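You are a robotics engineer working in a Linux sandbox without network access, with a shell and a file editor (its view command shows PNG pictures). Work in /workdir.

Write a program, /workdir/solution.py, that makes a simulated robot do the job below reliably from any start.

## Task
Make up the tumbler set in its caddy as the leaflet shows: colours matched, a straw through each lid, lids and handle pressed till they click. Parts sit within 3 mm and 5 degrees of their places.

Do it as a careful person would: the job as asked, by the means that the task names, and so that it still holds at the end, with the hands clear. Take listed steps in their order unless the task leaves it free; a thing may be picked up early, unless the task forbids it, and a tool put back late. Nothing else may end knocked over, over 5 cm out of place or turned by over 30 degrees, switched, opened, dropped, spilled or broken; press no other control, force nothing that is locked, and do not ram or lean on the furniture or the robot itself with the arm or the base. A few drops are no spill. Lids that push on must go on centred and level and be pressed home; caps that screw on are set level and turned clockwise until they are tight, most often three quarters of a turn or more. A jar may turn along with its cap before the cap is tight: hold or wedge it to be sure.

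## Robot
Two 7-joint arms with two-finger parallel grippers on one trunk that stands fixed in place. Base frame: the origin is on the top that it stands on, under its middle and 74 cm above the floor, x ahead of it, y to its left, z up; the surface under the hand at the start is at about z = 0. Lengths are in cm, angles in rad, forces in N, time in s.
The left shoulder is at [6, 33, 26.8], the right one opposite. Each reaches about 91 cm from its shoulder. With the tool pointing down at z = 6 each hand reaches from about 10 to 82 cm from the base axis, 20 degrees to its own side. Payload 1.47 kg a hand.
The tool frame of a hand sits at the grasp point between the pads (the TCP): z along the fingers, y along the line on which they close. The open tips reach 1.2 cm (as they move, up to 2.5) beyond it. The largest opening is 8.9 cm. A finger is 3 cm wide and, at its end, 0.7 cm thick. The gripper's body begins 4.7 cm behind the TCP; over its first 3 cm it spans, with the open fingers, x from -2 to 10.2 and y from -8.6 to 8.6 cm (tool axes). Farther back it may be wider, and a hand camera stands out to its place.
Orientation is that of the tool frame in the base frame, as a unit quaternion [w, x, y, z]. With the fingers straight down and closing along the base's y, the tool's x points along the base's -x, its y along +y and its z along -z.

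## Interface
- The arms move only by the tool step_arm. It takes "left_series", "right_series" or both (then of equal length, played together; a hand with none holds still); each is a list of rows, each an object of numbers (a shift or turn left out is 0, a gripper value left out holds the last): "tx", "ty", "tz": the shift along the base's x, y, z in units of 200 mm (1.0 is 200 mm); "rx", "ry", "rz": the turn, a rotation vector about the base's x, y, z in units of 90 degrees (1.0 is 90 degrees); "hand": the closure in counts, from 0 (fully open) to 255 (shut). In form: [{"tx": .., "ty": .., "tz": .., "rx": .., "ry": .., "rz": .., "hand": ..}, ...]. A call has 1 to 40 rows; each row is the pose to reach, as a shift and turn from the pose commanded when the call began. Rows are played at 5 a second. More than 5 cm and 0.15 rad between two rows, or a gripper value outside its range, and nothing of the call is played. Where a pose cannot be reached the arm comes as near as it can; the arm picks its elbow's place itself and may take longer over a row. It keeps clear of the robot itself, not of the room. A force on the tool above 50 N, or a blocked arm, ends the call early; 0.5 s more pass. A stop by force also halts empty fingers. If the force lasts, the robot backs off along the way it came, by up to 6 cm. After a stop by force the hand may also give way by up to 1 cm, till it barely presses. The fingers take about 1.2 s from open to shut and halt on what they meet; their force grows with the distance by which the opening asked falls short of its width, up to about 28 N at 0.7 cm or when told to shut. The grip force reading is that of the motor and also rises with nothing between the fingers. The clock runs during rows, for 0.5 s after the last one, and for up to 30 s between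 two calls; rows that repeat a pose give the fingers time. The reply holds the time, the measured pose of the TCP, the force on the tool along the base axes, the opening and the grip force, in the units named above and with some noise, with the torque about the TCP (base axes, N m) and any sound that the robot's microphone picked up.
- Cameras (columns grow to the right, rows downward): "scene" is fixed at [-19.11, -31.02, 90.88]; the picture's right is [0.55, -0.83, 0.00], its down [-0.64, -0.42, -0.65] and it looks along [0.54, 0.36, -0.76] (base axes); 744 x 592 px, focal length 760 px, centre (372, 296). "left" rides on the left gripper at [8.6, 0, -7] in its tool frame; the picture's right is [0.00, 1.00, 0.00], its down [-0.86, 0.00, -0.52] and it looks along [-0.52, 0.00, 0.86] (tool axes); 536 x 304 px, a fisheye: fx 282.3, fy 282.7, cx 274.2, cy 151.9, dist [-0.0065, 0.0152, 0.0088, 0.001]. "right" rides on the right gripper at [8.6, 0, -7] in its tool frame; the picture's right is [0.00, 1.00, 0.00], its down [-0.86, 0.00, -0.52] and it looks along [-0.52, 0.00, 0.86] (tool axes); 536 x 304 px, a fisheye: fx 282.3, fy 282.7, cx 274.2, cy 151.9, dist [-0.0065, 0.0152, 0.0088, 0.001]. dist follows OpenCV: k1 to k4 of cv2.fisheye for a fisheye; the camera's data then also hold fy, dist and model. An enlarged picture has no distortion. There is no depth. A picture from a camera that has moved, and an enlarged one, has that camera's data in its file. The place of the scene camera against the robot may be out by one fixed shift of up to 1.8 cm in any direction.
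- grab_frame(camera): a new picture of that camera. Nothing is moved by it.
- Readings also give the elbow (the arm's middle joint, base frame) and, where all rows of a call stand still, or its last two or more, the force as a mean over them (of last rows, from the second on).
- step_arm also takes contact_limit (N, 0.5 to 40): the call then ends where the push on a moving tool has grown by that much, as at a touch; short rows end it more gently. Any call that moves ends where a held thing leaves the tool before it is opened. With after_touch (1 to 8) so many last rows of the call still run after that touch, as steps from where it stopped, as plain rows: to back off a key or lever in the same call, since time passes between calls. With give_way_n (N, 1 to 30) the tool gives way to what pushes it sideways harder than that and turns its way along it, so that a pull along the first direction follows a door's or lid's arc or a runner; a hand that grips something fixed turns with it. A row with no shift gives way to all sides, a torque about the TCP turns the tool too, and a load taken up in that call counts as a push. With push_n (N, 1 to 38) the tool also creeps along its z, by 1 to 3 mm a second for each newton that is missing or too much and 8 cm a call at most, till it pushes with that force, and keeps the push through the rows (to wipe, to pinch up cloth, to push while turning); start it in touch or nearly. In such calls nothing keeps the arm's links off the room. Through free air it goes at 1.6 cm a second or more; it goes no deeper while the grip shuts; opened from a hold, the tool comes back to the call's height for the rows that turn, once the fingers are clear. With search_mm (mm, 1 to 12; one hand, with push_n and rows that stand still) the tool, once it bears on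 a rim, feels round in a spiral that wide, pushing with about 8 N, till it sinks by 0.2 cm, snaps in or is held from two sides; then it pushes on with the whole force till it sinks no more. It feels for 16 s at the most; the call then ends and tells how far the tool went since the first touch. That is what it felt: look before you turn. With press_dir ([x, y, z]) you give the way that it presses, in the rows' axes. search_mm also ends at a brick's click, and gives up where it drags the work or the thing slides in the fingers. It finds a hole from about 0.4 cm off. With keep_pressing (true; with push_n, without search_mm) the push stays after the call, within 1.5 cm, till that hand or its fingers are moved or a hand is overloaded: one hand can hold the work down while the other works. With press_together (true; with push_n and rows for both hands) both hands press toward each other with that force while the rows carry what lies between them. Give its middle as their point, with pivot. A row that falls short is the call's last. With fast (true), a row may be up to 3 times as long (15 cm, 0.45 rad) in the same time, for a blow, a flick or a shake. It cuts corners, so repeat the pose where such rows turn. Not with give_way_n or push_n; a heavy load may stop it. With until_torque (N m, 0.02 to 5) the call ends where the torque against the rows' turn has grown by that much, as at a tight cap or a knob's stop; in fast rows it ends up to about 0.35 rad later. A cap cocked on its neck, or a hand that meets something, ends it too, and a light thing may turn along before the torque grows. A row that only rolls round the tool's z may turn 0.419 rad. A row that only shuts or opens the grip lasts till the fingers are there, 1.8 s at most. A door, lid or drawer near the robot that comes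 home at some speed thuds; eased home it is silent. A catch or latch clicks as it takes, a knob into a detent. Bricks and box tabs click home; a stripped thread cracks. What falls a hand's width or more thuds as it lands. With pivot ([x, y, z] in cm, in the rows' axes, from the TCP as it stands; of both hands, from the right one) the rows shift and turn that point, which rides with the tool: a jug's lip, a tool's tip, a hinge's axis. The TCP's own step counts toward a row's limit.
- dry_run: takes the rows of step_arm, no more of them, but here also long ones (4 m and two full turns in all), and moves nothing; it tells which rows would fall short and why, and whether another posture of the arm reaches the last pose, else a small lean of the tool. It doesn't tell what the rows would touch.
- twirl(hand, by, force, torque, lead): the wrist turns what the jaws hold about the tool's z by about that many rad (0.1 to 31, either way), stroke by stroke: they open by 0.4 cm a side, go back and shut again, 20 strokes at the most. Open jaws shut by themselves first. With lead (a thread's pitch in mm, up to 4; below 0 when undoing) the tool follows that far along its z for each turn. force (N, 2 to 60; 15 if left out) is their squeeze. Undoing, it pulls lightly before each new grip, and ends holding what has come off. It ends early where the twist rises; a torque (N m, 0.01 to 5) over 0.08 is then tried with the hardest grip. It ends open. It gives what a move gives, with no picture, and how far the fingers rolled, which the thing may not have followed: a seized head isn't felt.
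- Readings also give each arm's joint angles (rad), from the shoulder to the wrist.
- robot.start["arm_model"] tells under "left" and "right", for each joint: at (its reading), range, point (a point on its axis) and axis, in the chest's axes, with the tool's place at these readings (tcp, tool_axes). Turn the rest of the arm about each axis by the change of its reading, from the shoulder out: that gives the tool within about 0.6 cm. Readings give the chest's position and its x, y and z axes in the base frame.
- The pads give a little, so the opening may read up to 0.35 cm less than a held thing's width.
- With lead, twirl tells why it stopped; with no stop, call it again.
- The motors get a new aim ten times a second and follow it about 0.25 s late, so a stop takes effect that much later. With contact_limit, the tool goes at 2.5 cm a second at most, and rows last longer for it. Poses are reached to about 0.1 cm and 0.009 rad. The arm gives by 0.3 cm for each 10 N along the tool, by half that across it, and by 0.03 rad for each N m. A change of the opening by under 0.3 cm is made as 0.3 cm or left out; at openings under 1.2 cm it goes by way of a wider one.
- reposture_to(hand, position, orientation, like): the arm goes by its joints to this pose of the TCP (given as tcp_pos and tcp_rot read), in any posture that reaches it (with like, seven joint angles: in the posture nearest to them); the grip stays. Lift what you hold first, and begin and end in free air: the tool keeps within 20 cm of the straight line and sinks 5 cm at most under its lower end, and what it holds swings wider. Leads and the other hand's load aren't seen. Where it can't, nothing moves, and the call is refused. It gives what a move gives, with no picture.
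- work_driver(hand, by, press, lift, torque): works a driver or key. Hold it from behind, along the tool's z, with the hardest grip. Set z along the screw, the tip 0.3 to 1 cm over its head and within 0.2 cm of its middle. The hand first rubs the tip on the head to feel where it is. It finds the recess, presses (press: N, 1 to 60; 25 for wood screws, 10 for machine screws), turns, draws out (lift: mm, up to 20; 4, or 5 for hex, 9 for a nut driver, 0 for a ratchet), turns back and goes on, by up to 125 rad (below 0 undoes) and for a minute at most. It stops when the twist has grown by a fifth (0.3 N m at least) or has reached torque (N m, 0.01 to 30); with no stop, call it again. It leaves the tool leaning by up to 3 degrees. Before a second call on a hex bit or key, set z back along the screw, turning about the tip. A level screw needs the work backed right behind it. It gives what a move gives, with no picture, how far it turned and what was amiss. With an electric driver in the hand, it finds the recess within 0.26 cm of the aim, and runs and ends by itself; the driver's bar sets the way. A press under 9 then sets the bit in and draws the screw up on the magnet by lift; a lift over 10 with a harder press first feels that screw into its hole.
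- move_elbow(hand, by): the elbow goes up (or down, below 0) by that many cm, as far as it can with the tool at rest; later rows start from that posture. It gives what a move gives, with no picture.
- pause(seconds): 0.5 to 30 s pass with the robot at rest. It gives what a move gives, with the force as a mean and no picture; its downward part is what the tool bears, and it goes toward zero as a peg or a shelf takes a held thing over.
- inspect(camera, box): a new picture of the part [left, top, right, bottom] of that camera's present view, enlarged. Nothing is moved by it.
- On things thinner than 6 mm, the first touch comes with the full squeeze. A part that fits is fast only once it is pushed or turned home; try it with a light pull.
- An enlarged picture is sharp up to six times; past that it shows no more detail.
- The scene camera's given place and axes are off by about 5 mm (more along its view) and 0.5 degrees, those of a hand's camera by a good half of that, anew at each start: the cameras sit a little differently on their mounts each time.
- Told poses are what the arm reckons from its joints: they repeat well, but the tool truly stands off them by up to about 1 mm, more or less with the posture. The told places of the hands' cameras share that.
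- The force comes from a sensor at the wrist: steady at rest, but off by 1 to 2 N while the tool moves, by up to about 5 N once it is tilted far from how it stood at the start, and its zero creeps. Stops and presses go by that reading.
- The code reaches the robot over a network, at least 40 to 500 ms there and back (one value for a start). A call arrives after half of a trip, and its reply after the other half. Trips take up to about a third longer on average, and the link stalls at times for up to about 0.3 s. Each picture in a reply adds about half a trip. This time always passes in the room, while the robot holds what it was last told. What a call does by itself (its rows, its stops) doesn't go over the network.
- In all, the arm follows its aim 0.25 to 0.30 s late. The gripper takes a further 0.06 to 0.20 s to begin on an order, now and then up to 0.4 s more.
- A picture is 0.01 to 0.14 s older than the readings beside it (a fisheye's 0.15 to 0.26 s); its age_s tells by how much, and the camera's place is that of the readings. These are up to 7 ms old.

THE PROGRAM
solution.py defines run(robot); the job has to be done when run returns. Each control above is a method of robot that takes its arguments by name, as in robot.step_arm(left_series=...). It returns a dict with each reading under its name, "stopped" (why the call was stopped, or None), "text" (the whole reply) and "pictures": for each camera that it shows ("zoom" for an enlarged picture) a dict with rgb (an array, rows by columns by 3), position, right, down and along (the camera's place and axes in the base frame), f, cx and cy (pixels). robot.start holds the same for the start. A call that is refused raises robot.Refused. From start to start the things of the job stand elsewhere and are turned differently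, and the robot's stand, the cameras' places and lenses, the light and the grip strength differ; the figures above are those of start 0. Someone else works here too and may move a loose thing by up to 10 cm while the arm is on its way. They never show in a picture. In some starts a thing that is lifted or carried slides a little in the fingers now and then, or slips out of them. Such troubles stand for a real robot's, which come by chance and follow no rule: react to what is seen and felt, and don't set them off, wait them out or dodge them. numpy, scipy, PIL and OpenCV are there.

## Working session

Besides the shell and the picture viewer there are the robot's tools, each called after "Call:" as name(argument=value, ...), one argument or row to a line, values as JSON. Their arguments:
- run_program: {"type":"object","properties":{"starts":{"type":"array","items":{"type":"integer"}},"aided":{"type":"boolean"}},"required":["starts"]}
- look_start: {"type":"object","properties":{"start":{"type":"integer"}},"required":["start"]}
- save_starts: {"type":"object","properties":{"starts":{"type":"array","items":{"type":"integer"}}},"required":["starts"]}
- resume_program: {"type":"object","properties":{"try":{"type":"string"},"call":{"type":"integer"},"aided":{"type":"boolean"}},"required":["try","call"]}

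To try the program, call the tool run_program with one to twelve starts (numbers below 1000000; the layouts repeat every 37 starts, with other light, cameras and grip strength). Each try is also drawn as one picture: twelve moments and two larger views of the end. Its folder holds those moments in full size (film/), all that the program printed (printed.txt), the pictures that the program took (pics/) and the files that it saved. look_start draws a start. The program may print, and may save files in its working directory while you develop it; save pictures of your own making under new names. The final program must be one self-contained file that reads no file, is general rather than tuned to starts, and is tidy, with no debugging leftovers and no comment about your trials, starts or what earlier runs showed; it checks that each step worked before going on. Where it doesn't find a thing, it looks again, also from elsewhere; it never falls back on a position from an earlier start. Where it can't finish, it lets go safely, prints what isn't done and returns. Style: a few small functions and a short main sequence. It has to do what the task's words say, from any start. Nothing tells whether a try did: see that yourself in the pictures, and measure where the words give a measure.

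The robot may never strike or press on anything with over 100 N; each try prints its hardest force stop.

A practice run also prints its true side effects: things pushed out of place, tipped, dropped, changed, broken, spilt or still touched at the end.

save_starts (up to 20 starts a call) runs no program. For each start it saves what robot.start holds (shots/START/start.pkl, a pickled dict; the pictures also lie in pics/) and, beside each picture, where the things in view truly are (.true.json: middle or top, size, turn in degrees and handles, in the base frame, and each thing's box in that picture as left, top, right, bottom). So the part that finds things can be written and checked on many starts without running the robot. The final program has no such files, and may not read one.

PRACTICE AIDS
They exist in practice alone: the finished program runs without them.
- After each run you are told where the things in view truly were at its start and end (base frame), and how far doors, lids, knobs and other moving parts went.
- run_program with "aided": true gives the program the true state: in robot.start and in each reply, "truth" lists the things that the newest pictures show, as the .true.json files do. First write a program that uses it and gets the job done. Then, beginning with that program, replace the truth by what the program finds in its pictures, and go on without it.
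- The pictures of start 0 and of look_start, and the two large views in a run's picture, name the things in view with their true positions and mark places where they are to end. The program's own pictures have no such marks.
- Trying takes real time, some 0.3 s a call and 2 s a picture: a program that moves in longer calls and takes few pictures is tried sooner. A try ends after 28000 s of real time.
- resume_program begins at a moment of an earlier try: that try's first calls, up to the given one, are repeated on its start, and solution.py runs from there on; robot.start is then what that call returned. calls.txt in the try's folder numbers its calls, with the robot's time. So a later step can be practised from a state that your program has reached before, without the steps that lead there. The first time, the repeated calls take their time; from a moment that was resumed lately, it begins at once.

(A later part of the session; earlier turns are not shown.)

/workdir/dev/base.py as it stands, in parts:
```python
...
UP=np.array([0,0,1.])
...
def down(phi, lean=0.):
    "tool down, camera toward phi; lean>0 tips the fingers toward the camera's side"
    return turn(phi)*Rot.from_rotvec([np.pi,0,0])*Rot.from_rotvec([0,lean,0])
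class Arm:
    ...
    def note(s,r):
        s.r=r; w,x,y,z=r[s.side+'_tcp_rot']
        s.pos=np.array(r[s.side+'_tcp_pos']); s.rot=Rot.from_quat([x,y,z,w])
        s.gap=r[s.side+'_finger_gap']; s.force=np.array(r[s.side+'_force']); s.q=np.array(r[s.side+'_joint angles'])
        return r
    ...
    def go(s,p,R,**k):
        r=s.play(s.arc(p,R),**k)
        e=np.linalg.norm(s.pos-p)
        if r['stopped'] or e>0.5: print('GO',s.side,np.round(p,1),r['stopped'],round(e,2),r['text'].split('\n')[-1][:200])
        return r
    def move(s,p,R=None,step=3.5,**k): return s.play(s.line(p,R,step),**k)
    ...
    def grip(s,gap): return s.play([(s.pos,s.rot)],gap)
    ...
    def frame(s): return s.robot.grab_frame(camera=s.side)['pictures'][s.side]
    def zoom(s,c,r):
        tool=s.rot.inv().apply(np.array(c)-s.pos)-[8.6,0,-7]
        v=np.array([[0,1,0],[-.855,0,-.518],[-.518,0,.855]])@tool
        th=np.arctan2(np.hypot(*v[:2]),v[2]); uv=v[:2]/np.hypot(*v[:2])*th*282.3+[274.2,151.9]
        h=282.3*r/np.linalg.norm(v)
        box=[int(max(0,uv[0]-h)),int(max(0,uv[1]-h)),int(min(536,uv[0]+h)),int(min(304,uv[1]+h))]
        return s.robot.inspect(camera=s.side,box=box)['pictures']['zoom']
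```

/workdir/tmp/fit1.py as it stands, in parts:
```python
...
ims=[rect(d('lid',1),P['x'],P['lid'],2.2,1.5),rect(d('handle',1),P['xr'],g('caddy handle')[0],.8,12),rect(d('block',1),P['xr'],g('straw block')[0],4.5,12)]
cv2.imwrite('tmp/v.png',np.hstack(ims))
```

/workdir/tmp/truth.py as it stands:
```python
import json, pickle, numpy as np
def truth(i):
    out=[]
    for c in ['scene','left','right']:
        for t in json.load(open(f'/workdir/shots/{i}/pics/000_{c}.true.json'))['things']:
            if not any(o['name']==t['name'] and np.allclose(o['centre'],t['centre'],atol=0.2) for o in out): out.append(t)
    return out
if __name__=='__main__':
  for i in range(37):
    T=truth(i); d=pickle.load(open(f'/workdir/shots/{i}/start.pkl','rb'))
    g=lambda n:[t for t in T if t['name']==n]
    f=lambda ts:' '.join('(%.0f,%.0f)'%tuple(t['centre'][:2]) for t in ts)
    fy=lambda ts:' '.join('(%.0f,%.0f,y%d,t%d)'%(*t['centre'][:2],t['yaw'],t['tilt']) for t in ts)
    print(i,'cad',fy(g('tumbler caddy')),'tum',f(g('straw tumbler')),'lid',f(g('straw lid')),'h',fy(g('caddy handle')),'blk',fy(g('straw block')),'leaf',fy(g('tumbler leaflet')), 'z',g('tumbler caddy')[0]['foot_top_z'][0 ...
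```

```bash
cd /workdir; cat runs/006*/printed.txt | cut -c1-220 | head -32
```

```text
zero 13.1 [ 0.02  0.04 -0.03] [ 1.414 -1.414 -2.829] [-0.2 -0.6  0. ]
zero 14.2 [ 0.03  0.03 -0.03] [ 1.414 -1.414 -2.829] [-0.1 -0.6  0. ]
zero 16.1 [ 0.03  0.03 -0.03] [ 1.414 -1.414 -2.829] [-0.1 -0.6  0. ]
dx .03 17.1 [ 0.02  0.03 -0.03] [ 1.414 -1.414 -2.829] [ 0.  -0.7  0. ]
dx .03 18.2 [ 0.03  0.04 -0.03] [ 1.414 -1.414 -2.829] [ 0.  -0.6  0. ]
dx .03 19.2 [ 0.03  0.03 -0.03] [ 1.414 -1.414 -2.829] [ 0.  -0.6 -0.1]
dx .03 20.3 [0.17 0.   0.01] [ 1.414 -1.414 -2.829] [-0.1 -0.2 -0.1]
dx .03 21.4 [0.16 0.   0.  ] [ 1.414 -1.414 -2.829] [ 0.  -0.1 -0.2]
dx .03 22.4 [0.16 0.   0.  ] [ 1.414 -1.414 -2.829] [ 0.  -0.1 -0.2]
rx 2m 23.5 [0.16 0.   0.  ] [ 1.414 -1.414 -2.829] [-0.1 -0.2 -0.2]
rx 2m 24.6 [0.16 0.   0.  ] [ 1.414 -1.414 -2.829] [-0.1 -0.3 -0.2]
rx 2m 25.6 [0.16 0.   0.  ] [ 1.414 -1.414 -2.829] [-0.1 -0.3 -0.2]
rx 2m 26.7 [ 0.16  0.   -0.01] [ 8.481  2.827 -1.413] [-0.5  0.  -0.2]
rx 2m 27.8 [ 0.17 -0.01  0.  ] [ 8.481  2.827 -1.413] [-0.2 -0.1 -0.2]
rx 2m 28.8 [ 0.17 -0.01  0.  ] [ 8.481  2.827 -1.413] [-0.2  0.  -0.2]
+3 29.9 [0.15 0.02 2.99] [ 8.481  2.827 -1.413] [ 0.1  0.1 -0.1]
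-3 31.0 [0.19 0.   0.02] [ 8.481  2.827 -1.413] [-0.1 -0.2 -0.1]
+3 32.0 [0.15 0.03 3.  ] [ 8.481  2.827 -1.413] [-0.2 -0.2  0.1]
-3 33.1 [ 0.19 -0.03  0.03] [ 8.481  2.827 -1.413] [ 0.2 -0.4  0.6]
+3 34.2 [0.13 0.06 2.99] [ 8.481  2.827 -1.413] [-0.2 -0.2 -0.1]
-3 35.2 [0.19 0.   0.05] [ 8.481  2.827 -1.413] [ 0.  -0.3  0. ]
updown 36.5 [0.14 0.05 0.03] [ 8.481  2.827 -1.413] [-0.2  0.3  0.1]
updown 37.8 [ 0.15  0.03 -0.03] [11.307  2.827 -1.413] [-0.1  0.1 -0.3]
updown 39.0 [0.15 0.02 0.01] [ 8.481  2.827 -1.413] [ 0.2 -0.1  0.1]
updown 40.7 [ 0.13  0.03 -0.01] [ 8.481  2.827 -1.413] [-0.2  0.1 -0.1]
updown 42.3 [ 0.15  0.   -0.01] [ 8.481  2.827 -1.413] [-0.4 -0.1 -0.2]
updown 44.0 [0.1  0.06 0.02] [ 8.481  2.827 -1.413] [-0.3 -0.2 -0.2]
pause [0.1  0.06 0.02] [ 8.481  2.827 -1.413]
touch 8.9 8.89 52.0 [25.3  -4.9   9.61] [-0.1 -0.1  0.6] stopped in row 3 (left hand): the force on the tool changed by as much as was asked; the commanded pose now lies on the row's line, as far along as the tool got
zero 53.4 [ -6.75  -2.85 -20.36] [-125.971  -35.385    9.908] [-0.2 -0.3  1.1]
[25.16 -5.69  9.3 ]
touch 7 7.0 60.3 [23.   -3.    1.86] [ 0.  -0.4  0.7] stopped in row 10 (left hand): the force on the tool changed by as much as was asked; the commanded pose now lies on the row's line, as far along as the tool got
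```

```bash
cd /workdir; cat > solution.py <<'EOF'
import sys; sys.path.insert(0,'/workdir/dev')
from base import *
D=np.radians
np.set_printoptions(precision=2,suppress=True,linewidth=150)
KEYS=None
def extra(r):
    return [l for l in r['text'].split('\n') if not l.startswith(('left_','right_','chest','time_s','left joints','right joints','stops so far'))]
def run(robot):
    L,R=Arm(robot,'left'),Arm(robot,'right')
    data=[]
    def log(a,tag): print(tag,a.r['time_s'],a.pos,a.force,a.gap,[e[:110] for e in extra(a.r)])
    def snap(a,name):
        data.append((name,a.side,a.pos,a.rot.as_quat(),a.frame()))
    def truth(n):
        r=robot.grab_frame(camera='scene'); print([(t['centre'],t['tilt'],t['yaw']) for t in r['truth'] if t['name']==n])
    for a in (L,R): a.move([*a.pos[:2],40])
    R.go(np.array([14,-62,40.]),down(D(-75)))
    cad=np.array([32.86,11.28,0]); ring=lambda k:cad+5.8*np.array([np.cos(-.055+np.pi/2+k*2*np.pi/3),np.sin(-.055+np.pi/2+k*2*np.pi/3),0])
    def creep(a,tag,p,z0,z1,dz,fmax):
        for z in np.arange(z0,z1,-dz):
            r=a.note(robot.step_arm(**{a.side+'_series':[{'tz':-dz/20}]})); log(a,tag)
            if abs(a.force[2])>fmax or r['stopped']: break
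    # pink tumbler
    t=np.array([44.34,35.47,0]); Q=down(D(100+45))
    Q=down(D(40)); 
    t=np.array([33.2,45.5,0])
    for t,k,phi in ((np.array([44.34,35.47,0]),0,110),):
        Q=down(D(phi)); Q=down(D(90))
        L.go(t+UP*24,Q,gap=7.5); L.move(t+UP*11,Q); L.grip(0); log(L,'grip'); L.move(t+UP*28,Q); log(L,'lift'); snap(L,'tumbler held')
        p=ring(k); Q=down(D(0)); L.go(p+UP*28,Q); L.move(p+UP*16,Q); log(L,'hover'); snap(L,'tumbler over')
        L.move(p+UP*11,Q,step=.5,contact_limit=5); log(L,'in')
        L.grip(7); L.move(p+UP*26,Q); snap(L,'tumbler in'); truth('straw tumbler')
    # pink lid
    l=np.array([25.6,30.0,0]); Q=down(D(-60))
    L.go(l+UP*26,Q,gap=8); L.move(l+UP*2.4,Q); L.grip(0); log(L,'grip'); L.move(l+UP*26,Q); snap(L,'lid held')
    Q=down(0); L.go(p+UP*26,Q); snap(L,'lid over'); L.move(p+UP*16.5,Q); snap(L,'lid near'); log(L,'hover')
    creep(L,'lid',p,16.5,12.5,.2,36); snap(L,'lid pressed')
    L.grip(7.5); log(L,'open'); L.move(p+UP*24,Q); snap(L,'lid on'); truth('straw lid')
    L.go(np.array([14,62,40.]),down(D(75)))
    # straw
    s=np.array([32.9,-12.5,0]); Q=down(0)
    R.go(s+UP*30,Q,gap=3); R.move(s+UP*17.6,Q); R.grip(0); log(R,'grip'); R.move(s+UP*36,Q); log(R,'lift'); snap(R,'straw held')
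    R.go(p+UP*36,Q); R.move(p+UP*32.5,Q); snap(R,'straw over')
    data.append(('straw zoom','right',R.pos,R.rot.as_quat(),R.zoom(p+UP*15,3)))
    creep(R,'straw',p,32.5,28,.5,8)
    R.move(p+UP*20,Q,step=.5,contact_limit=4); log(R,'straw down')
    creep(R,'straw',p,20,17,.3,8)
    R.grip(3); R.move(p+UP*26,Q); snap(R,'straw in'); truth('steel straw')
    pickle.dump(data,open('data.pkl','wb'))
EOF
```

```text
(no output)
```

Call:
run_program(
  starts=[13],
  aided=true,
)

```text
start 13: the program ran to its end; ended at 123 s after 86 calls; force stops 0; side effects: none; picture: runs/007_start13/film.png
truly, at the start (base frame, cm): tumbler caddy middle [32.9, 11.3, 2.0], turned -3.0 degrees; straw tumbler middle [44.3, 26.8, 6.3], turned 114.0 degrees; steel straw middle [32.9, -12.5, 9.4], turned -87.0 degrees; straw tumbler middle [44.3, 35.5, 6.3], turned 96.0 degrees; steel straw middle [33.2, -17.5, 9.4], turned -87.0 degrees; straw tumbler middle [33.2, 45.5, 6.3], turned -25.0 degrees; steel straw middle [33.5, -22.4, 9.4], turned -87.0 degrees; straw lid middle [43.9, -10.7, 1.1], turned -66.0 degrees; straw lid middle [25.6, 30.0, 1.1], turned -100.0 degrees; straw lid middle [13.2, 17.8, 1.1], turned 68.0 degrees; caddy handle middle [14.2, -7.1, 0.8], turned -13.0 degrees; straw block middle [33.4, -20.0, 2.3], turned -87.0 degrees; tumbler leaflet middle [63.4, 2.4, 13.3], turned -89.0 degrees; tumbler box middle [60.9, 42.3, 9.5], turned -90.0 degrees; tumbler box middle [70.0, 42.3, 9.5], turned -93.0 degrees
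truly, at the end (base frame, cm): tumbler caddy middle [32.9, 11.3, 2.0], turned -3.0 degrees; straw tumbler middle [44.3, 26.8, 6.3], turned 114.0 degrees; steel straw middle [33.1, 17.0, 9.4], turned -86.0 degrees; straw tumbler middle [44.5, 35.5, 6.3], turned 106.0 degrees; steel straw middle [33.2, -17.5, 9.4], turned -87.0 degrees; straw tumbler middle [33.2, 45.5, 6.3], turned -25.0 degrees; steel straw middle [33.5, -22.4, 9.4], turned -87.0 degrees; straw lid middle [43.9, -10.7, 1.1], turned -66.0 degrees; straw lid middle [29.5, 20.7, 2.5], turned -31.0 degrees; straw lid middle [13.2, 17.8, 1.1], turned 68.0 degrees; caddy handle middle [14.2, -7.1, 0.8], turned -13.0 degrees; tumbler leaflet middle [63.4, 2.4, 13.3], turned -89.0 degrees; tumbler box middle [60.9, 42.3, 9.5], turned -90.0 degrees; straw block middle [33.4, -20.0, 2.3], turned -87.0 degrees
7 17.16 16.02] [-0.1  0.   0.2] 5.84 []
lid 55.9 [33.17 17.17 15.82] [ 0.   0.  -0.2] 5.84 []
lid 56.9 [33.15 17.15 15.6 ] [-0.3  0.2  0.3] 5.84 []
lid 57.9 [33.15 17.17 15.48] [-0.3 -0.1  0.1] 5.84 []
lid 58.8 [33.14 17.18 15.23] [ 0.1 -0.1 -0.4] 5.84 []
lid 59.9 [33.17 17.18 15.05] [ 0.  -0.2 -0.1] 5.84 []
lid 60.9 [33.14 17.19 14.82] [ 0.  -0.1  0. ] 5.84 []
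lid 61.9 [33.15 17.18 14.63] [ 0.3 -0.1  0.2] 5.84 []
lid 62.8 [33.19 17.19 14.4 ] [ 0.   0.1 -0.2] 5.84 []
lid 63.8 [33.19 17.17 14.29] [ 0.   0.2 -0.1] 5.84 []
lid 64.7 [33.18 17.18 14.07] [0.  0.1 0. ] 5.84 []
lid 65.7 [33.16 17.18 13.85] [ 0.1  0.1 -0.2] 5.84 []
lid 66.7 [33.17 17.18 13.65] [0.1 0.  0. ] 5.84 []
lid 67.7 [33.2  17.18 13.46] [ 0.  -0.2  0.2] 5.84 []
lid 68.6 [33.18 17.16 13.21] [ 0.   0.  -0.1] 5.84 []
lid 69.6 [33.18 17.17 13.12] [ 0.1  0.1 -0.2] 5.84 []
lid 70.5 [33.18 17.19 12.88] [0.2 0.  0.3] 5.84 []
lid 71.5 [33.17 17.17 12.67] [0.2 0.  0. ] 5.84 []
lid 72.5 [33.15 17.17 12.45] [0.1 0.  0.2] 5.84 []
open 74.6 [33.15 17.17 12.46] [ 0.1 -0.1  0.3] 7.47 []
[([43.9, -10.7, 1.1], 0, -66.0), ([29.5, 20.7, 2.5], 34, -31.0), ([13.2, 17.8, 1.1], 0, 68.0)]
grip 88.9 [ 32.95 -12.52  17.53] [ 0.  -0.2 -0.1] 0.81 []
lift 90.8 [ 32.93 -12.54  36.02] [ 0.2 -0.5 -0.4] 0.81 []
straw 96.6 [33.18 17.1  31.98] [-0.3  0.1  0. ] 0.81 []
straw 97.6 [33.17 17.13 31.49] [-0.2  0.1  0.2] 0.81 []
straw 98.6 [33.16 17.03 30.96] [-0.1  0.   0. ] 0.81 []
straw 99.5 [33.16 17.08 30.46] [ 0.1  0.3 -0.2] 0.81 []
straw 100.5 [33.15 17.1  29.99] [-0.2 -0.1  0.2] 0.81 []
straw 101.5 [33.17 17.11 29.49] [ 0.  -0.1  0. ] 0.81 []
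straw 102.5 [33.16 17.09 28.98] [-0.2  0.  -0.1] 0.81 []
straw 103.4 [33.17 17.05 28.51] [ 0.1 -0.1  0.2] 0.81 []
straw 104.4 [33.14 17.11 28.01] [ 0.  -0.1  0. ] 0.81 []
straw down 108.9 [33.18 17.06 19.96] [ 0.1  0.3 -0.3] 0.81 []
straw 109.9 [33.22 17.03 19.73] [-0.1  0.1 -0.2] 0.81 []
straw 110.9 [33.23 17.05 19.38] [-0.2  0.   0.1] 0.81 []
straw 111.8 [33.24 17.05 19.06] [-0.5  0.  -0.2] 0.81 []
straw 112.8 [33.22 17.08 18.74] [-0.4  0.3 -0.1] 0.81 []
straw 113.7 [33.22 17.07 18.45] [ 0.   0.1 -0.2] 0.81 []
straw 114.7 [33.24 17.08 18.21] [-0.3  0.2  0. ] 0.81 []
straw 115.7 [33.23 17.05 17.84] [ 0.   0.2 -0.2] 0.81 []
straw 116.6 [33.22 17.06 17.52] [ 0.1  0.1 -0.7] 0.81 []
straw 117.6 [33.23 17.1  17.51] [-0.1  0.   2.5] 0.81 []
straw 118.6 [33.26 17.14 17.52] [-0.6 -0.7  7. ] 0.81 []
[([33.1, 17.0, 9.4], 0, -86.0), ([33.2, -17.5, 9.4], 0, -87.0), ([33.5, -22.4, 9.4], 0, -87.0)]
```

```bash
cd /workdir; cat runs/007*/printed.txt | cut -c1-220 | head -34; cat > tmp/show.py <<'EOF'
import sys, pickle, cv2, numpy as np
data=pickle.load(open(sys.argv[1],'rb'))
ims=[]
for d in data:
    im=d[4]['rgb'][...,::-1].copy()
    if im.shape[0]!=304:
        im=cv2.resize(im,(304,304),interpolation=cv2.INTER_AREA); im=np.hstack([im,np.zeros((304,232,3),np.uint8)])
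    cv2.putText(im,d[0],(5,15),0,.5,(0,255,255),1); ims.append(im)
while len(ims)%3: ims.append(ims[0]*0)
cv2.imwrite('tmp/v.png',np.vstack([np.hstack(ims[i:i+3]) for i in range(0,len(ims),3)]))
EOF
python3 tmp/show.py runs/007*/data.pkl
```

```text
grip 24.3 [44.32 35.46 10.96] [0.  0.3 0.2] 4.91 []
lift 25.8 [44.29 35.52 24.55] [-0.1  0.1 -0.4] 2.24 ['stopped in row 5 (left hand): the held thing left the tool; the commanded pose is now the measured one']
hover 31.1 [33.22 17.1  15.96] [ 0.1  0.2 -0.3] 0.0 []
in 34.2 [33.06 17.04 10.96] [ 0.1  0.  -0.4] 0.0 []
[([44.3, 26.8, 6.3], 0, 114.0), ([44.5, 35.5, 6.3], 0, 106.0), ([33.2, 45.5, 6.3], 0, -25.0)]
grip 45.7 [25.61 29.92  2.49] [ 0.3  0.  -0.1] 5.88 []
hover 52.6 [33.19 17.17 16.45] [-0.1  0.1  0.1] 5.84 []
lid 54.0 [33.21 17.16 16.26] [0.2 0.  0.1] 5.84 []
lid 54.9 [33.17 17.16 16.02] [-0.1  0.   0.2] 5.84 []
lid 55.9 [33.17 17.17 15.82] [ 0.   0.  -0.2] 5.84 []
lid 56.9 [33.15 17.15 15.6 ] [-0.3  0.2  0.3] 5.84 []
lid 57.9 [33.15 17.17 15.48] [-0.3 -0.1  0.1] 5.84 []
lid 58.8 [33.14 17.18 15.23] [ 0.1 -0.1 -0.4] 5.84 []
lid 59.9 [33.17 17.18 15.05] [ 0.  -0.2 -0.1] 5.84 []
lid 60.9 [33.14 17.19 14.82] [ 0.  -0.1  0. ] 5.84 []
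lid 61.9 [33.15 17.18 14.63] [ 0.3 -0.1  0.2] 5.84 []
lid 62.8 [33.19 17.19 14.4 ] [ 0.   0.1 -0.2] 5.84 []
lid 63.8 [33.19 17.17 14.29] [ 0.   0.2 -0.1] 5.84 []
lid 64.7 [33.18 17.18 14.07] [0.  0.1 0. ] 5.84 []
lid 65.7 [33.16 17.18 13.85] [ 0.1  0.1 -0.2] 5.84 []
lid 66.7 [33.17 17.18 13.65] [0.1 0.  0. ] 5.84 []
lid 67.7 [33.2  17.18 13.46] [ 0.  -0.2  0.2] 5.84 []
lid 68.6 [33.18 17.16 13.21] [ 0.   0.  -0.1] 5.84 []
lid 69.6 [33.18 17.17 13.12] [ 0.1  0.1 -0.2] 5.84 []
lid 70.5 [33.18 17.19 12.88] [0.2 0.  0.3] 5.84 []
lid 71.5 [33.17 17.17 12.67] [0.2 0.  0. ] 5.84 []
lid 72.5 [33.15 17.17 12.45] [0.1 0.  0.2] 5.84 []
open 74.6 [33.15 17.17 12.46] [ 0.1 -0.1  0.3] 7.47 []
[([43.9, -10.7, 1.1], 0, -66.0), ([29.5, 20.7, 2.5], 34, -31.0), ([13.2, 17.8, 1.1], 0, 68.0)]
grip 88.9 [ 32.95 -12.52  17.53] [ 0.  -0.2 -0.1] 0.81 []
lift 90.8 [ 32.93 -12.54  36.02] [ 0.2 -0.5 -0.4] 0.81 []
straw 96.6 [33.18 17.1  31.98] [-0.3  0.1  0. ] 0.81 []
straw 97.6 [33.17 17.13 31.49] [-0.2  0.1  0.2] 0.81 []
straw 98.6 [33.16 17.03 30.96] [-0.1  0.   0. ] 0.81 []
```

View /workdir/tmp/v.png

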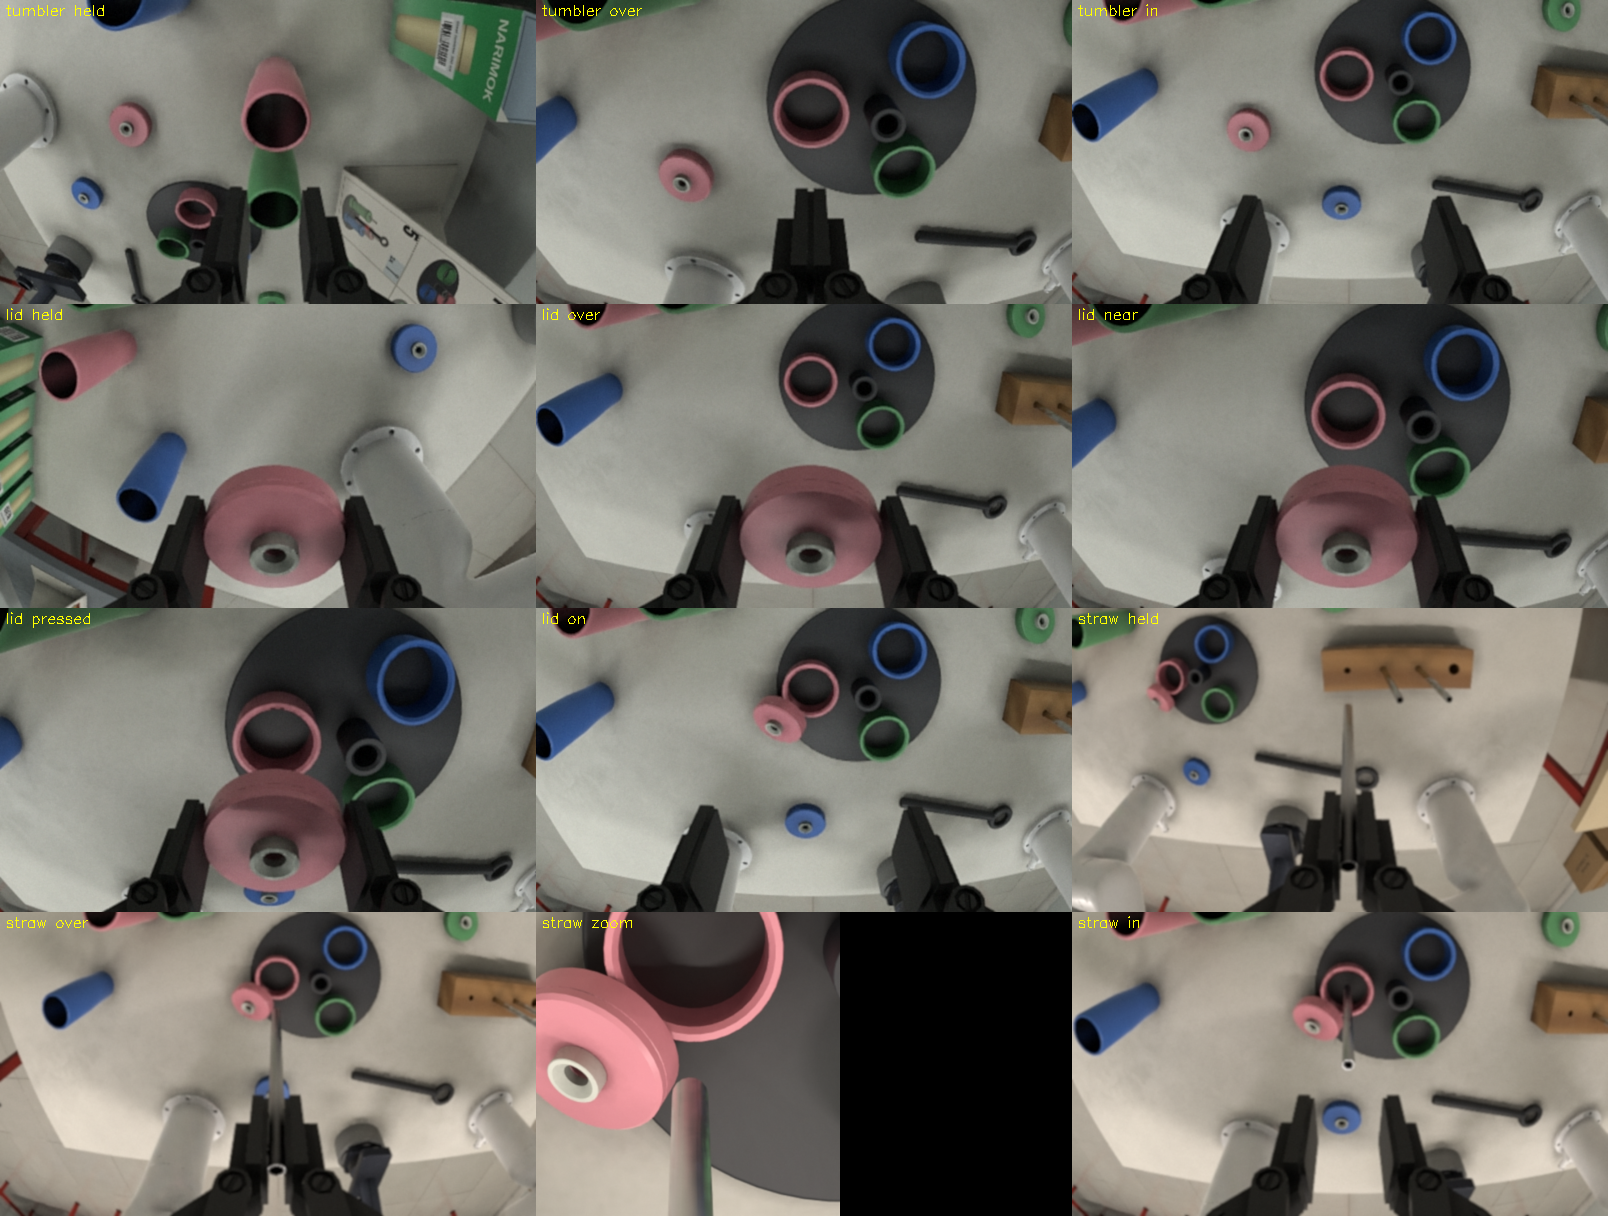

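```bash
cd /workdir; python3 - <<'EOF'
s=open('solution.py').read()
old=s[s.index("        L.go(t+UP*24,Q,gap=7.5)"):s.index("        p=ring(k)")]
new='''        for k_ in range(3):
            L.go(t+UP*24,Q,gap=7.5)
            t=min((np.array(x['centre']) for x in robot.grab_frame(camera='left')['truth'] if x['name']=='straw tumbler'),key=lambda c:np.linalg.norm(c-t))*[1,1,0]
            L.move(t+UP*11,Q); L.grip(0); log(L,'grip'); print(L.r['left_grasp_force']); L.move(t+UP*13,Q); log(L,'lift1')
            if L.gap>4: L.move(t+UP*28,Q); log(L,'lift')
            if L.gap>4: break
        snap(L,'tumbler held')
'''
s=s.replace(old,new).replace("L.move(p+UP*16.5,Q); snap(L,'lid near'); log(L,'hover')\n    creep(L,'lid',p,16.5,12.5,.2,36)","L.move(p+UP*15.8,Q); snap(L,'lid near'); log(L,'hover')\n    creep(L,'lid',p,15.8,12.5,.2,36)")
s=s.replace("creep(R,'straw',p,32.5,28,.5,8)","creep(R,'straw',p,32.5,29.5,.5,8)").replace("creep(R,'straw',p,20,17,.3,8)","R.move(p+UP*17,Q,step=.5,contact_limit=4); log(R,'straw bottom')")
open('solution.py','w').write(s)
EOF
```

```text
(no output)
```

Call:
run_program(
  starts=[13],
  aided=true,
)

```text
start 13: the program ran to its end; ended at 110 s after 73 calls; force stops 0; side effects: none; picture: runs/008_start13/film.png
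truly, at the start (base frame, cm): tumbler caddy middle [32.9, 11.3, 2.0], turned -3.0 degrees; straw tumbler middle [44.3, 26.8, 6.3], turned 114.0 degrees; steel straw middle [32.9, -12.5, 9.4], turned -87.0 degrees; straw tumbler middle [44.3, 35.5, 6.3], turned 96.0 degrees; steel straw middle [33.2, -17.5, 9.4], turned -87.0 degrees; straw tumbler middle [33.2, 45.5, 6.3], turned -25.0 degrees; steel straw middle [33.5, -22.4, 9.4], turned -87.0 degrees; straw lid middle [43.9, -10.7, 1.1], turned -66.0 degrees; straw lid middle [25.6, 30.0, 1.1], turned -100.0 degrees; straw lid middle [13.2, 17.8, 1.1], turned 68.0 degrees; caddy handle middle [14.2, -7.1, 0.8], turned -13.0 degrees; straw block middle [33.4, -20.0, 2.3], turned -87.0 degrees; tumbler leaflet middle [63.4, 2.4, 13.3], turned -89.0 degrees; tumbler box middle [60.9, 42.3, 9.5], turned -90.0 degrees; tumbler box middle [70.0, 42.3, 9.5], turned -93.0 degrees
truly, at the end (base frame, cm): tumbler caddy middle [32.9, 11.3, 2.0], turned -3.0 degrees; straw tumbler middle [44.3, 26.8, 6.3], turned 114.0 degrees; steel straw middle [33.1, 17.0, 10.0], turned -86.0 degrees; straw tumbler middle [33.2, 17.1, 6.9], turned 10.0 degrees; steel straw middle [33.2, -17.5, 9.4], turned -87.0 degrees; straw tumbler middle [33.2, 45.5, 6.3], turned -25.0 degrees; steel straw middle [33.5, -22.5, 9.4], turned -87.0 degrees; straw lid middle [43.9, -10.7, 1.1], turned -66.0 degrees; straw lid middle [33.2, 17.1, 13.2], turned -38.0 degrees; straw lid middle [13.2, 17.8, 1.1], turned 68.0 degrees; caddy handle middle [14.2, -7.1, 0.8], turned -13.0 degrees; tumbler leaflet middle [63.4, 2.4, 13.3], turned -89.0 degrees; tumbler box middle [60.9, 42.3, 9.5], turned -90.0 degrees; straw block middle [33.4, -20.0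, 2.3], turned -87.0 degrees
grip 24.5 [44.29 35.51 11.06] [0.4 0.3 0.2] 4.91 []
27.5
lift1 25.5 [44.22 35.51 12.94] [-0.2  0.1 -1.4] 4.91 []
lift 27.2 [44.27 35.51 28.03] [-0.7  0.2 -1.4] 4.91 []
hover 32.5 [33.18 17.1  16.12] [ 0.2  0.2 -1. ] 4.91 []
in 36.0 [33.23 17.01 11.65] [-0.3  0.4  0.6] 4.91 ['stopped in row 11 (left hand): the force on the tool changed by as much as was asked; the commanded pose now l']
[([44.3, 26.8, 6.3], 0, 114.0), ([33.1, 17.0, 6.9], 0, 8.0), ([33.2, 45.5, 6.3], 0, -25.0)]
grip 46.8 [25.55 29.96  2.44] [0.  0.1 0.7] 5.88 []
hover 53.9 [33.13 17.08 15.76] [ 0.1 -0.4 -0.2] 5.88 []
lid 55.2 [33.15 17.16 15.55] [-0.1 -0.2 -0.1] 5.88 []
lid 56.2 [33.14 17.17 15.44] [ 0.1 -0.1 -0.2] 5.88 []
lid 57.1 [33.15 17.14 15.21] [ 0.  -0.2 -0.2] 5.88 []
lid 58.1 [33.16 17.14 14.99] [ 0.1 -0.2  0.1] 5.88 []
lid 59.1 [33.16 17.15 14.78] [ 0.3 -0.3 -0.4] 5.88 []
lid 60.0 [33.2  17.12 14.66] [ 0.2 -0.9  1.5] 5.88 []
lid 61.0 [33.23 17.1  14.64] [-0.4 -0.3  4.5] 5.88 []
lid 62.0 [33.24 17.09 14.63] [-0.7 -0.4  8.2] 5.88 []
lid 63.0 [33.29 17.06 14.64] [-2.1  0.4 12.7] 5.88 []
lid 64.0 [33.4  16.99 14.62] [-2.9  0.6 16.6] 5.88 []
lid 64.9 [33.4  16.99 14.51] [-2.6  0.  16.6] 5.88 ['heard: snap']
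lid 65.9 [33.48 16.94 14.35] [-2.6  0.2 18.5] 5.88 []
lid 66.9 [33.47 16.91 14.31] [-3.1  1.5 21.9] 5.88 []
lid 67.8 [33.42 16.92 13.96] [-2.3  2.1 19.2] 5.84 []
lid 68.8 [33.47 16.92 13.94] [-4.   2.4 24.2] 5.84 []
lid 69.8 [33.5  16.93 13.89] [-4.4  1.5 26.1] 5.84 []
lid 70.7 [33.58 16.91 13.75] [-3.4  2.2 25.9] 5.84 []
open 73.0 [33.55 16.95 13.7 ] [ 0.1  0.  -0.3] 7.44 []
[([43.9, -10.7, 1.1], 0, -66.0), ([33.2, 17.1, 13.2], 0, -38.0), ([13.2, 17.8, 1.1], 0, 68.0)]
grip 87.5 [ 32.95 -12.55  17.54] [-0.1 -0.1  0.3] 0.81 []
lift 89.5 [ 32.87 -12.49  36.04] [ 0.1 -0.1 -0.1] 0.81 []
straw 95.3 [33.28 17.04 32.  ] [-0.1  0.   0.2] 0.81 []
straw 96.3 [33.28 17.06 31.52] [-0.4 -0.2  0.2] 0.81 []
straw 97.3 [33.26 17.04 31.02] [ 0.   0.1 -0.1] 0.81 []
straw 98.2 [33.26 17.05 30.47] [-0.2 -0.3 -0.2] 0.81 []
straw 99.2 [33.26 17.05 29.97] [-0.1 -0.1  0. ] 0.81 []
straw 100.2 [33.25 17.03 29.47] [ 0.  -0.3  0. ] 0.81 []
straw down 104.8 [33.22 17.04 19.96] [0.2 0.  0. ] 0.81 []
straw bottom 106.7 [33.16 17.12 18.11] [ 0.3 -0.1  0.9] 0.81 ['stopped in row 6 (right hand): the force on the tool changed by as much as was asked; the commanded pose now l']
[([33.1, 17.0, 10.0], 0, -86.0), ([33.2, -17.5, 9.4], 0, -87.0), ([33.5, -22.5, 9.4], 0, -87.0)]
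```

```bash
cd /workdir; cat runs/008*/printed.txt | cut -c1-220 | head -14; python3 tmp/show.py runs/008*/data.pkl
```

```text
grip 24.5 [44.29 35.51 11.06] [0.4 0.3 0.2] 4.91 []
27.5
lift1 25.5 [44.22 35.51 12.94] [-0.2  0.1 -1.4] 4.91 []
lift 27.2 [44.27 35.51 28.03] [-0.7  0.2 -1.4] 4.91 []
hover 32.5 [33.18 17.1  16.12] [ 0.2  0.2 -1. ] 4.91 []
in 36.0 [33.23 17.01 11.65] [-0.3  0.4  0.6] 4.91 ['stopped in row 11 (left hand): the force on the tool changed by as much as was asked; the commanded pose now l']
[([44.3, 26.8, 6.3], 0, 114.0), ([33.1, 17.0, 6.9], 0, 8.0), ([33.2, 45.5, 6.3], 0, -25.0)]
grip 46.8 [25.55 29.96  2.44] [0.  0.1 0.7] 5.88 []
hover 53.9 [33.13 17.08 15.76] [ 0.1 -0.4 -0.2] 5.88 []
lid 55.2 [33.15 17.16 15.55] [-0.1 -0.2 -0.1] 5.88 []
lid 56.2 [33.14 17.17 15.44] [ 0.1 -0.1 -0.2] 5.88 []
lid 57.1 [33.15 17.14 15.21] [ 0.  -0.2 -0.2] 5.88 []
lid 58.1 [33.16 17.14 14.99] [ 0.1 -0.2  0.1] 5.88 []
lid 59.1 [33.16 17.15 14.78] [ 0.3 -0.3 -0.4] 5.88 []
```

View /workdir/tmp/v.png

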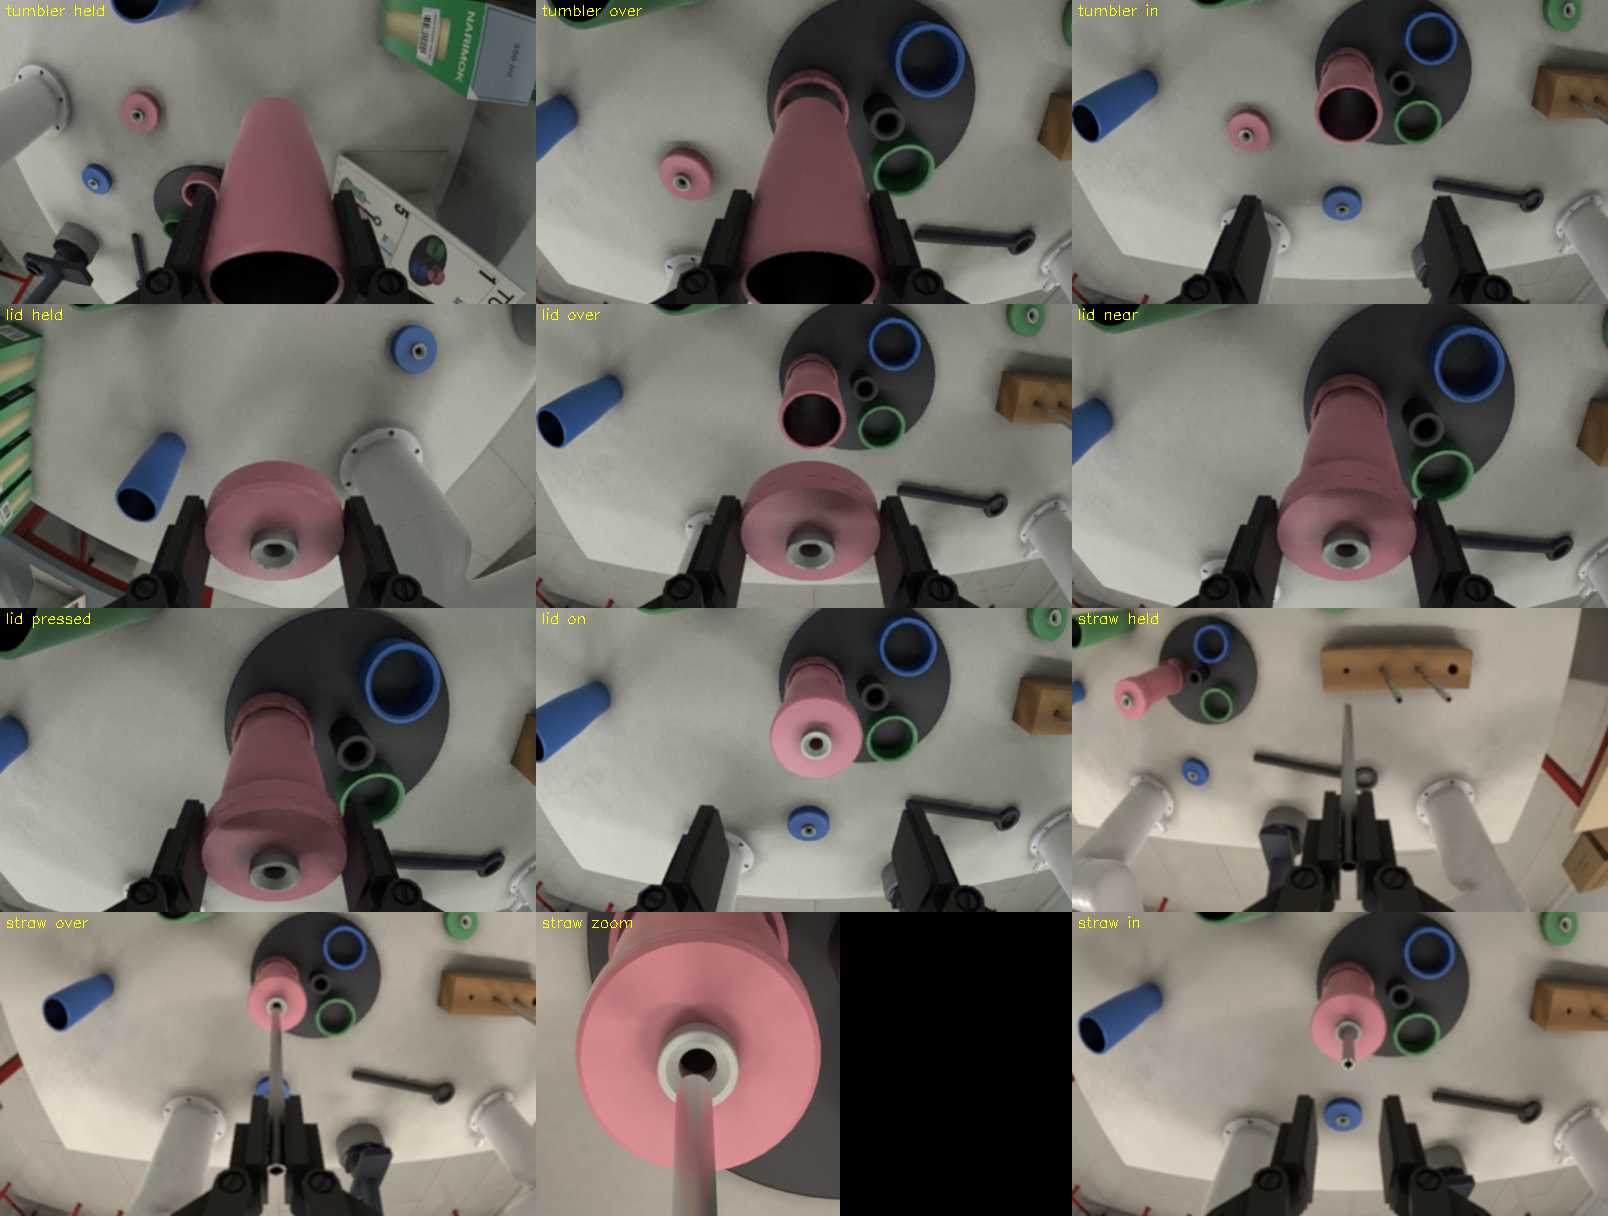

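```bash
cd /workdir; cat > tmp/stats.py <<'EOF'
import sys; sys.path.insert(0,'tmp')
from truth import *
import cv2
def boxd(p,t):
    a=np.radians(t['yaw']); d=np.array(p[:2])-t['centre'][:2]
    l=np.abs([d[0]*np.cos(a)+d[1]*np.sin(a),-d[0]*np.sin(a)+d[1]*np.cos(a)])-np.array(t['size'][:2])/2
    return np.linalg.norm(np.maximum(l,0))
rows=[]
for i in range(37):
    T=truth(i); g=lambda n:[t for t in T if t['name']==n]
    leaf=g('tumbler leaflet')[0]; bx=g('tumbler box')
    if i<12 or (bx and min(b['centre'][0] for b in bx)<57): print(i,'leaf',leaf['centre'][:2],leaf['yaw'],'box',[b['centre'][:2] for b in bx])
    for t in T:
        if t['name'] in('straw lid','straw tumbler','caddy handle','steel straw','tumbler caddy'):
            rows.append((t['name'],i,t['centre'][:2],round(boxd(t['centre'],leaf),1),round(min([boxd(t['centre'],b) for b in bx]+[99]),1),round(boxd(t['centre'],g('straw block')[0]),1),round(np.hypot(*(np.array(t['centre'][:2])-g('tumbler caddy')[0]['centre'][:2])),1),
              round(min(np.hypot(t['centre'][0]-6,abs(t['centre'][1])-33),99),1)))
for k,n in ((3,'leaf'),(4,'box'),(5,'block'),(6,'caddy'),(7,'base')):
    for name in ('straw lid','straw tumbler','caddy handle','steel straw','tumbler caddy'):
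        r=sorted([x for x in rows if x[0]==name],key=lambda x:x[k])[:5]
        if r[0][k]>0: print(n,name,[(x[1],float(x[k])) for x in r])
EOF
python3 tmp/stats.py
python3 - <<'EOF'
import cv2, numpy as np
a=cv2.imread('/workdir/shots/22/pics/000_scene.png')[0:230,170:420]
b=cv2.imread('/workdir/shots/31/pics/000_scene.png')[0:330,500:744]
c=cv2.imread('/workdir/shots/34/pics/000_scene.png')[0:230,170:420]
f=lambda im:cv2.resize(im,None,fx=600/im.shape[0],fy=600/im.shape[0],interpolation=cv2.INTER_CUBIC)
cv2.imwrite('/workdir/tmp/v.png',np.hstack([f(a),f(b),f(c)]))
EOF
```

```text
0 leaf [61.4, 10.7] -96.0 box [[60.9, 42.3]]
1 leaf [60.4, 10.8] -85.0 box []
2 leaf [61.7, -11.4] -89.0 box [[60.9, 32.3]]
3 leaf [62.7, -10.0] -88.0 box [[60.9, 22.3]]
4 leaf [61.6, -24.4] -83.0 box []
5 leaf [56.7, -9.0] -86.0 box [[55.9, 27.3], [65.0, 27.3], [55.9, 36.2]]
6 leaf [63.1, 9.1] -88.0 box [[60.9, 47.3], [70.0, 47.3]]
7 leaf [61.5, -3.6] -97.0 box [[60.9, 37.3]]
8 leaf [62.7, 7.8] -85.0 box [[60.9, 42.3], [70.0, 42.3], [60.9, 51.2]]
9 leaf [57.6, -5.6] -86.0 box [[60.9, 32.3]]
10 leaf [64.7, 2.3] -90.0 box [[60.9, 32.3]]
11 leaf [63.4, 3.6] -87.0 box []
17 leaf [53.9, -3.8] -82.0 box [[55.9, 37.3], [65.0, 37.3], [55.9, 46.2]]
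23 leaf [59.4, -1.0] -89.0 box [[55.9, 27.3]]
36 leaf [57.5, 3.6] -86.0 box [[55.9, 37.3], [65.0, 37.3]]
leaf straw lid [(2, 6.0), (0, 7.5), (36, 8.4), (31, 8.5), (36, 8.8)]
leaf straw tumbler [(24, 5.2), (30, 5.4), (24, 5.6), (23, 6.2), (20, 6.7)]
leaf caddy handle [(33, 7.3), (19, 8.2), (31, 9.0), (12, 9.9), (20, 10.8)]
leaf steel straw [(25, 5.8), (25, 6.1), (25, 6.2), (7, 7.4), (7, 7.7)]
leaf tumbler caddy [(29, 13.4), (9, 13.5), (28, 13.8), (22, 14.1), (32, 14.3)]
box straw lid [(0, 6.6), (7, 8.5), (36, 8.9), (34, 10.2), (31, 12.6)]
box straw tumbler [(27, 5.5), (21, 8.1), (32, 9.2), (34, 9.3), (19, 10.0)]
box caddy handle [(31, 41.6), (15, 43.1), (21, 43.5), (35, 46.8), (28, 47.5)]
box steel straw [(5, 38.9), (25, 43.2), (5, 43.6), (25, 48.0), (27, 48.3)]
box tumbler caddy [(5, 25.7), (3, 27.9), (22, 28.8), (21, 29.2), (15, 30.7)]
block straw lid [(26, 4.8), (34, 5.3), (2, 6.2), (22, 6.3), (19, 6.7)]
block straw tumbler [(36, 15.5), (33, 21.5), (14, 23.5), (5, 25.5), (25, 28.2)]
block caddy handle [(2, 1.6), (35, 3.1), (1, 3.2), (27, 3.6), (28, 3.9)]
block tumbler caddy [(26, 12.6), (17, 13.1), (31, 13.2), (14, 13.3), (29, 14.3)]
caddy straw lid [(8, 16.0), (23, 16.3), (19, 16.5), (32, 16.6), (25, 17.1)]
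caddy straw tumbler [(16, 15.8), (8, 15.9), (32, 16.6), (22, 16.8), (25, 17.4)]
caddy caddy handle [(15, 13.8), (35, 15.7), (31, 16.1), (20, 16.5), (21, 17.0)]
caddy steel straw [(26, 16.1), (14, 17.3), (31, 17.4), (17, 17.7), (32, 18.6)]
base straw lid [(32, 11.0), (6, 11.5), (16, 11.9), (35, 11.9), (10, 12.1)]
base straw tumbler [(6, 10.6), (11, 10.7), (2, 10.9), (27, 13.4), (28, 13.4)]
base caddy handle [(24, 19.2), (34, 21.3), (30, 21.6), (10, 21.7), (26, 21.7)]
base steel straw [(4, 14.9), (23, 16.5), (4, 17.0), (9, 18.4), (23, 18.5)]
base tumbler caddy [(0, 22.8), (16, 28.4), (32, 28.9), (33, 30.0), (36, 30.9)]
```

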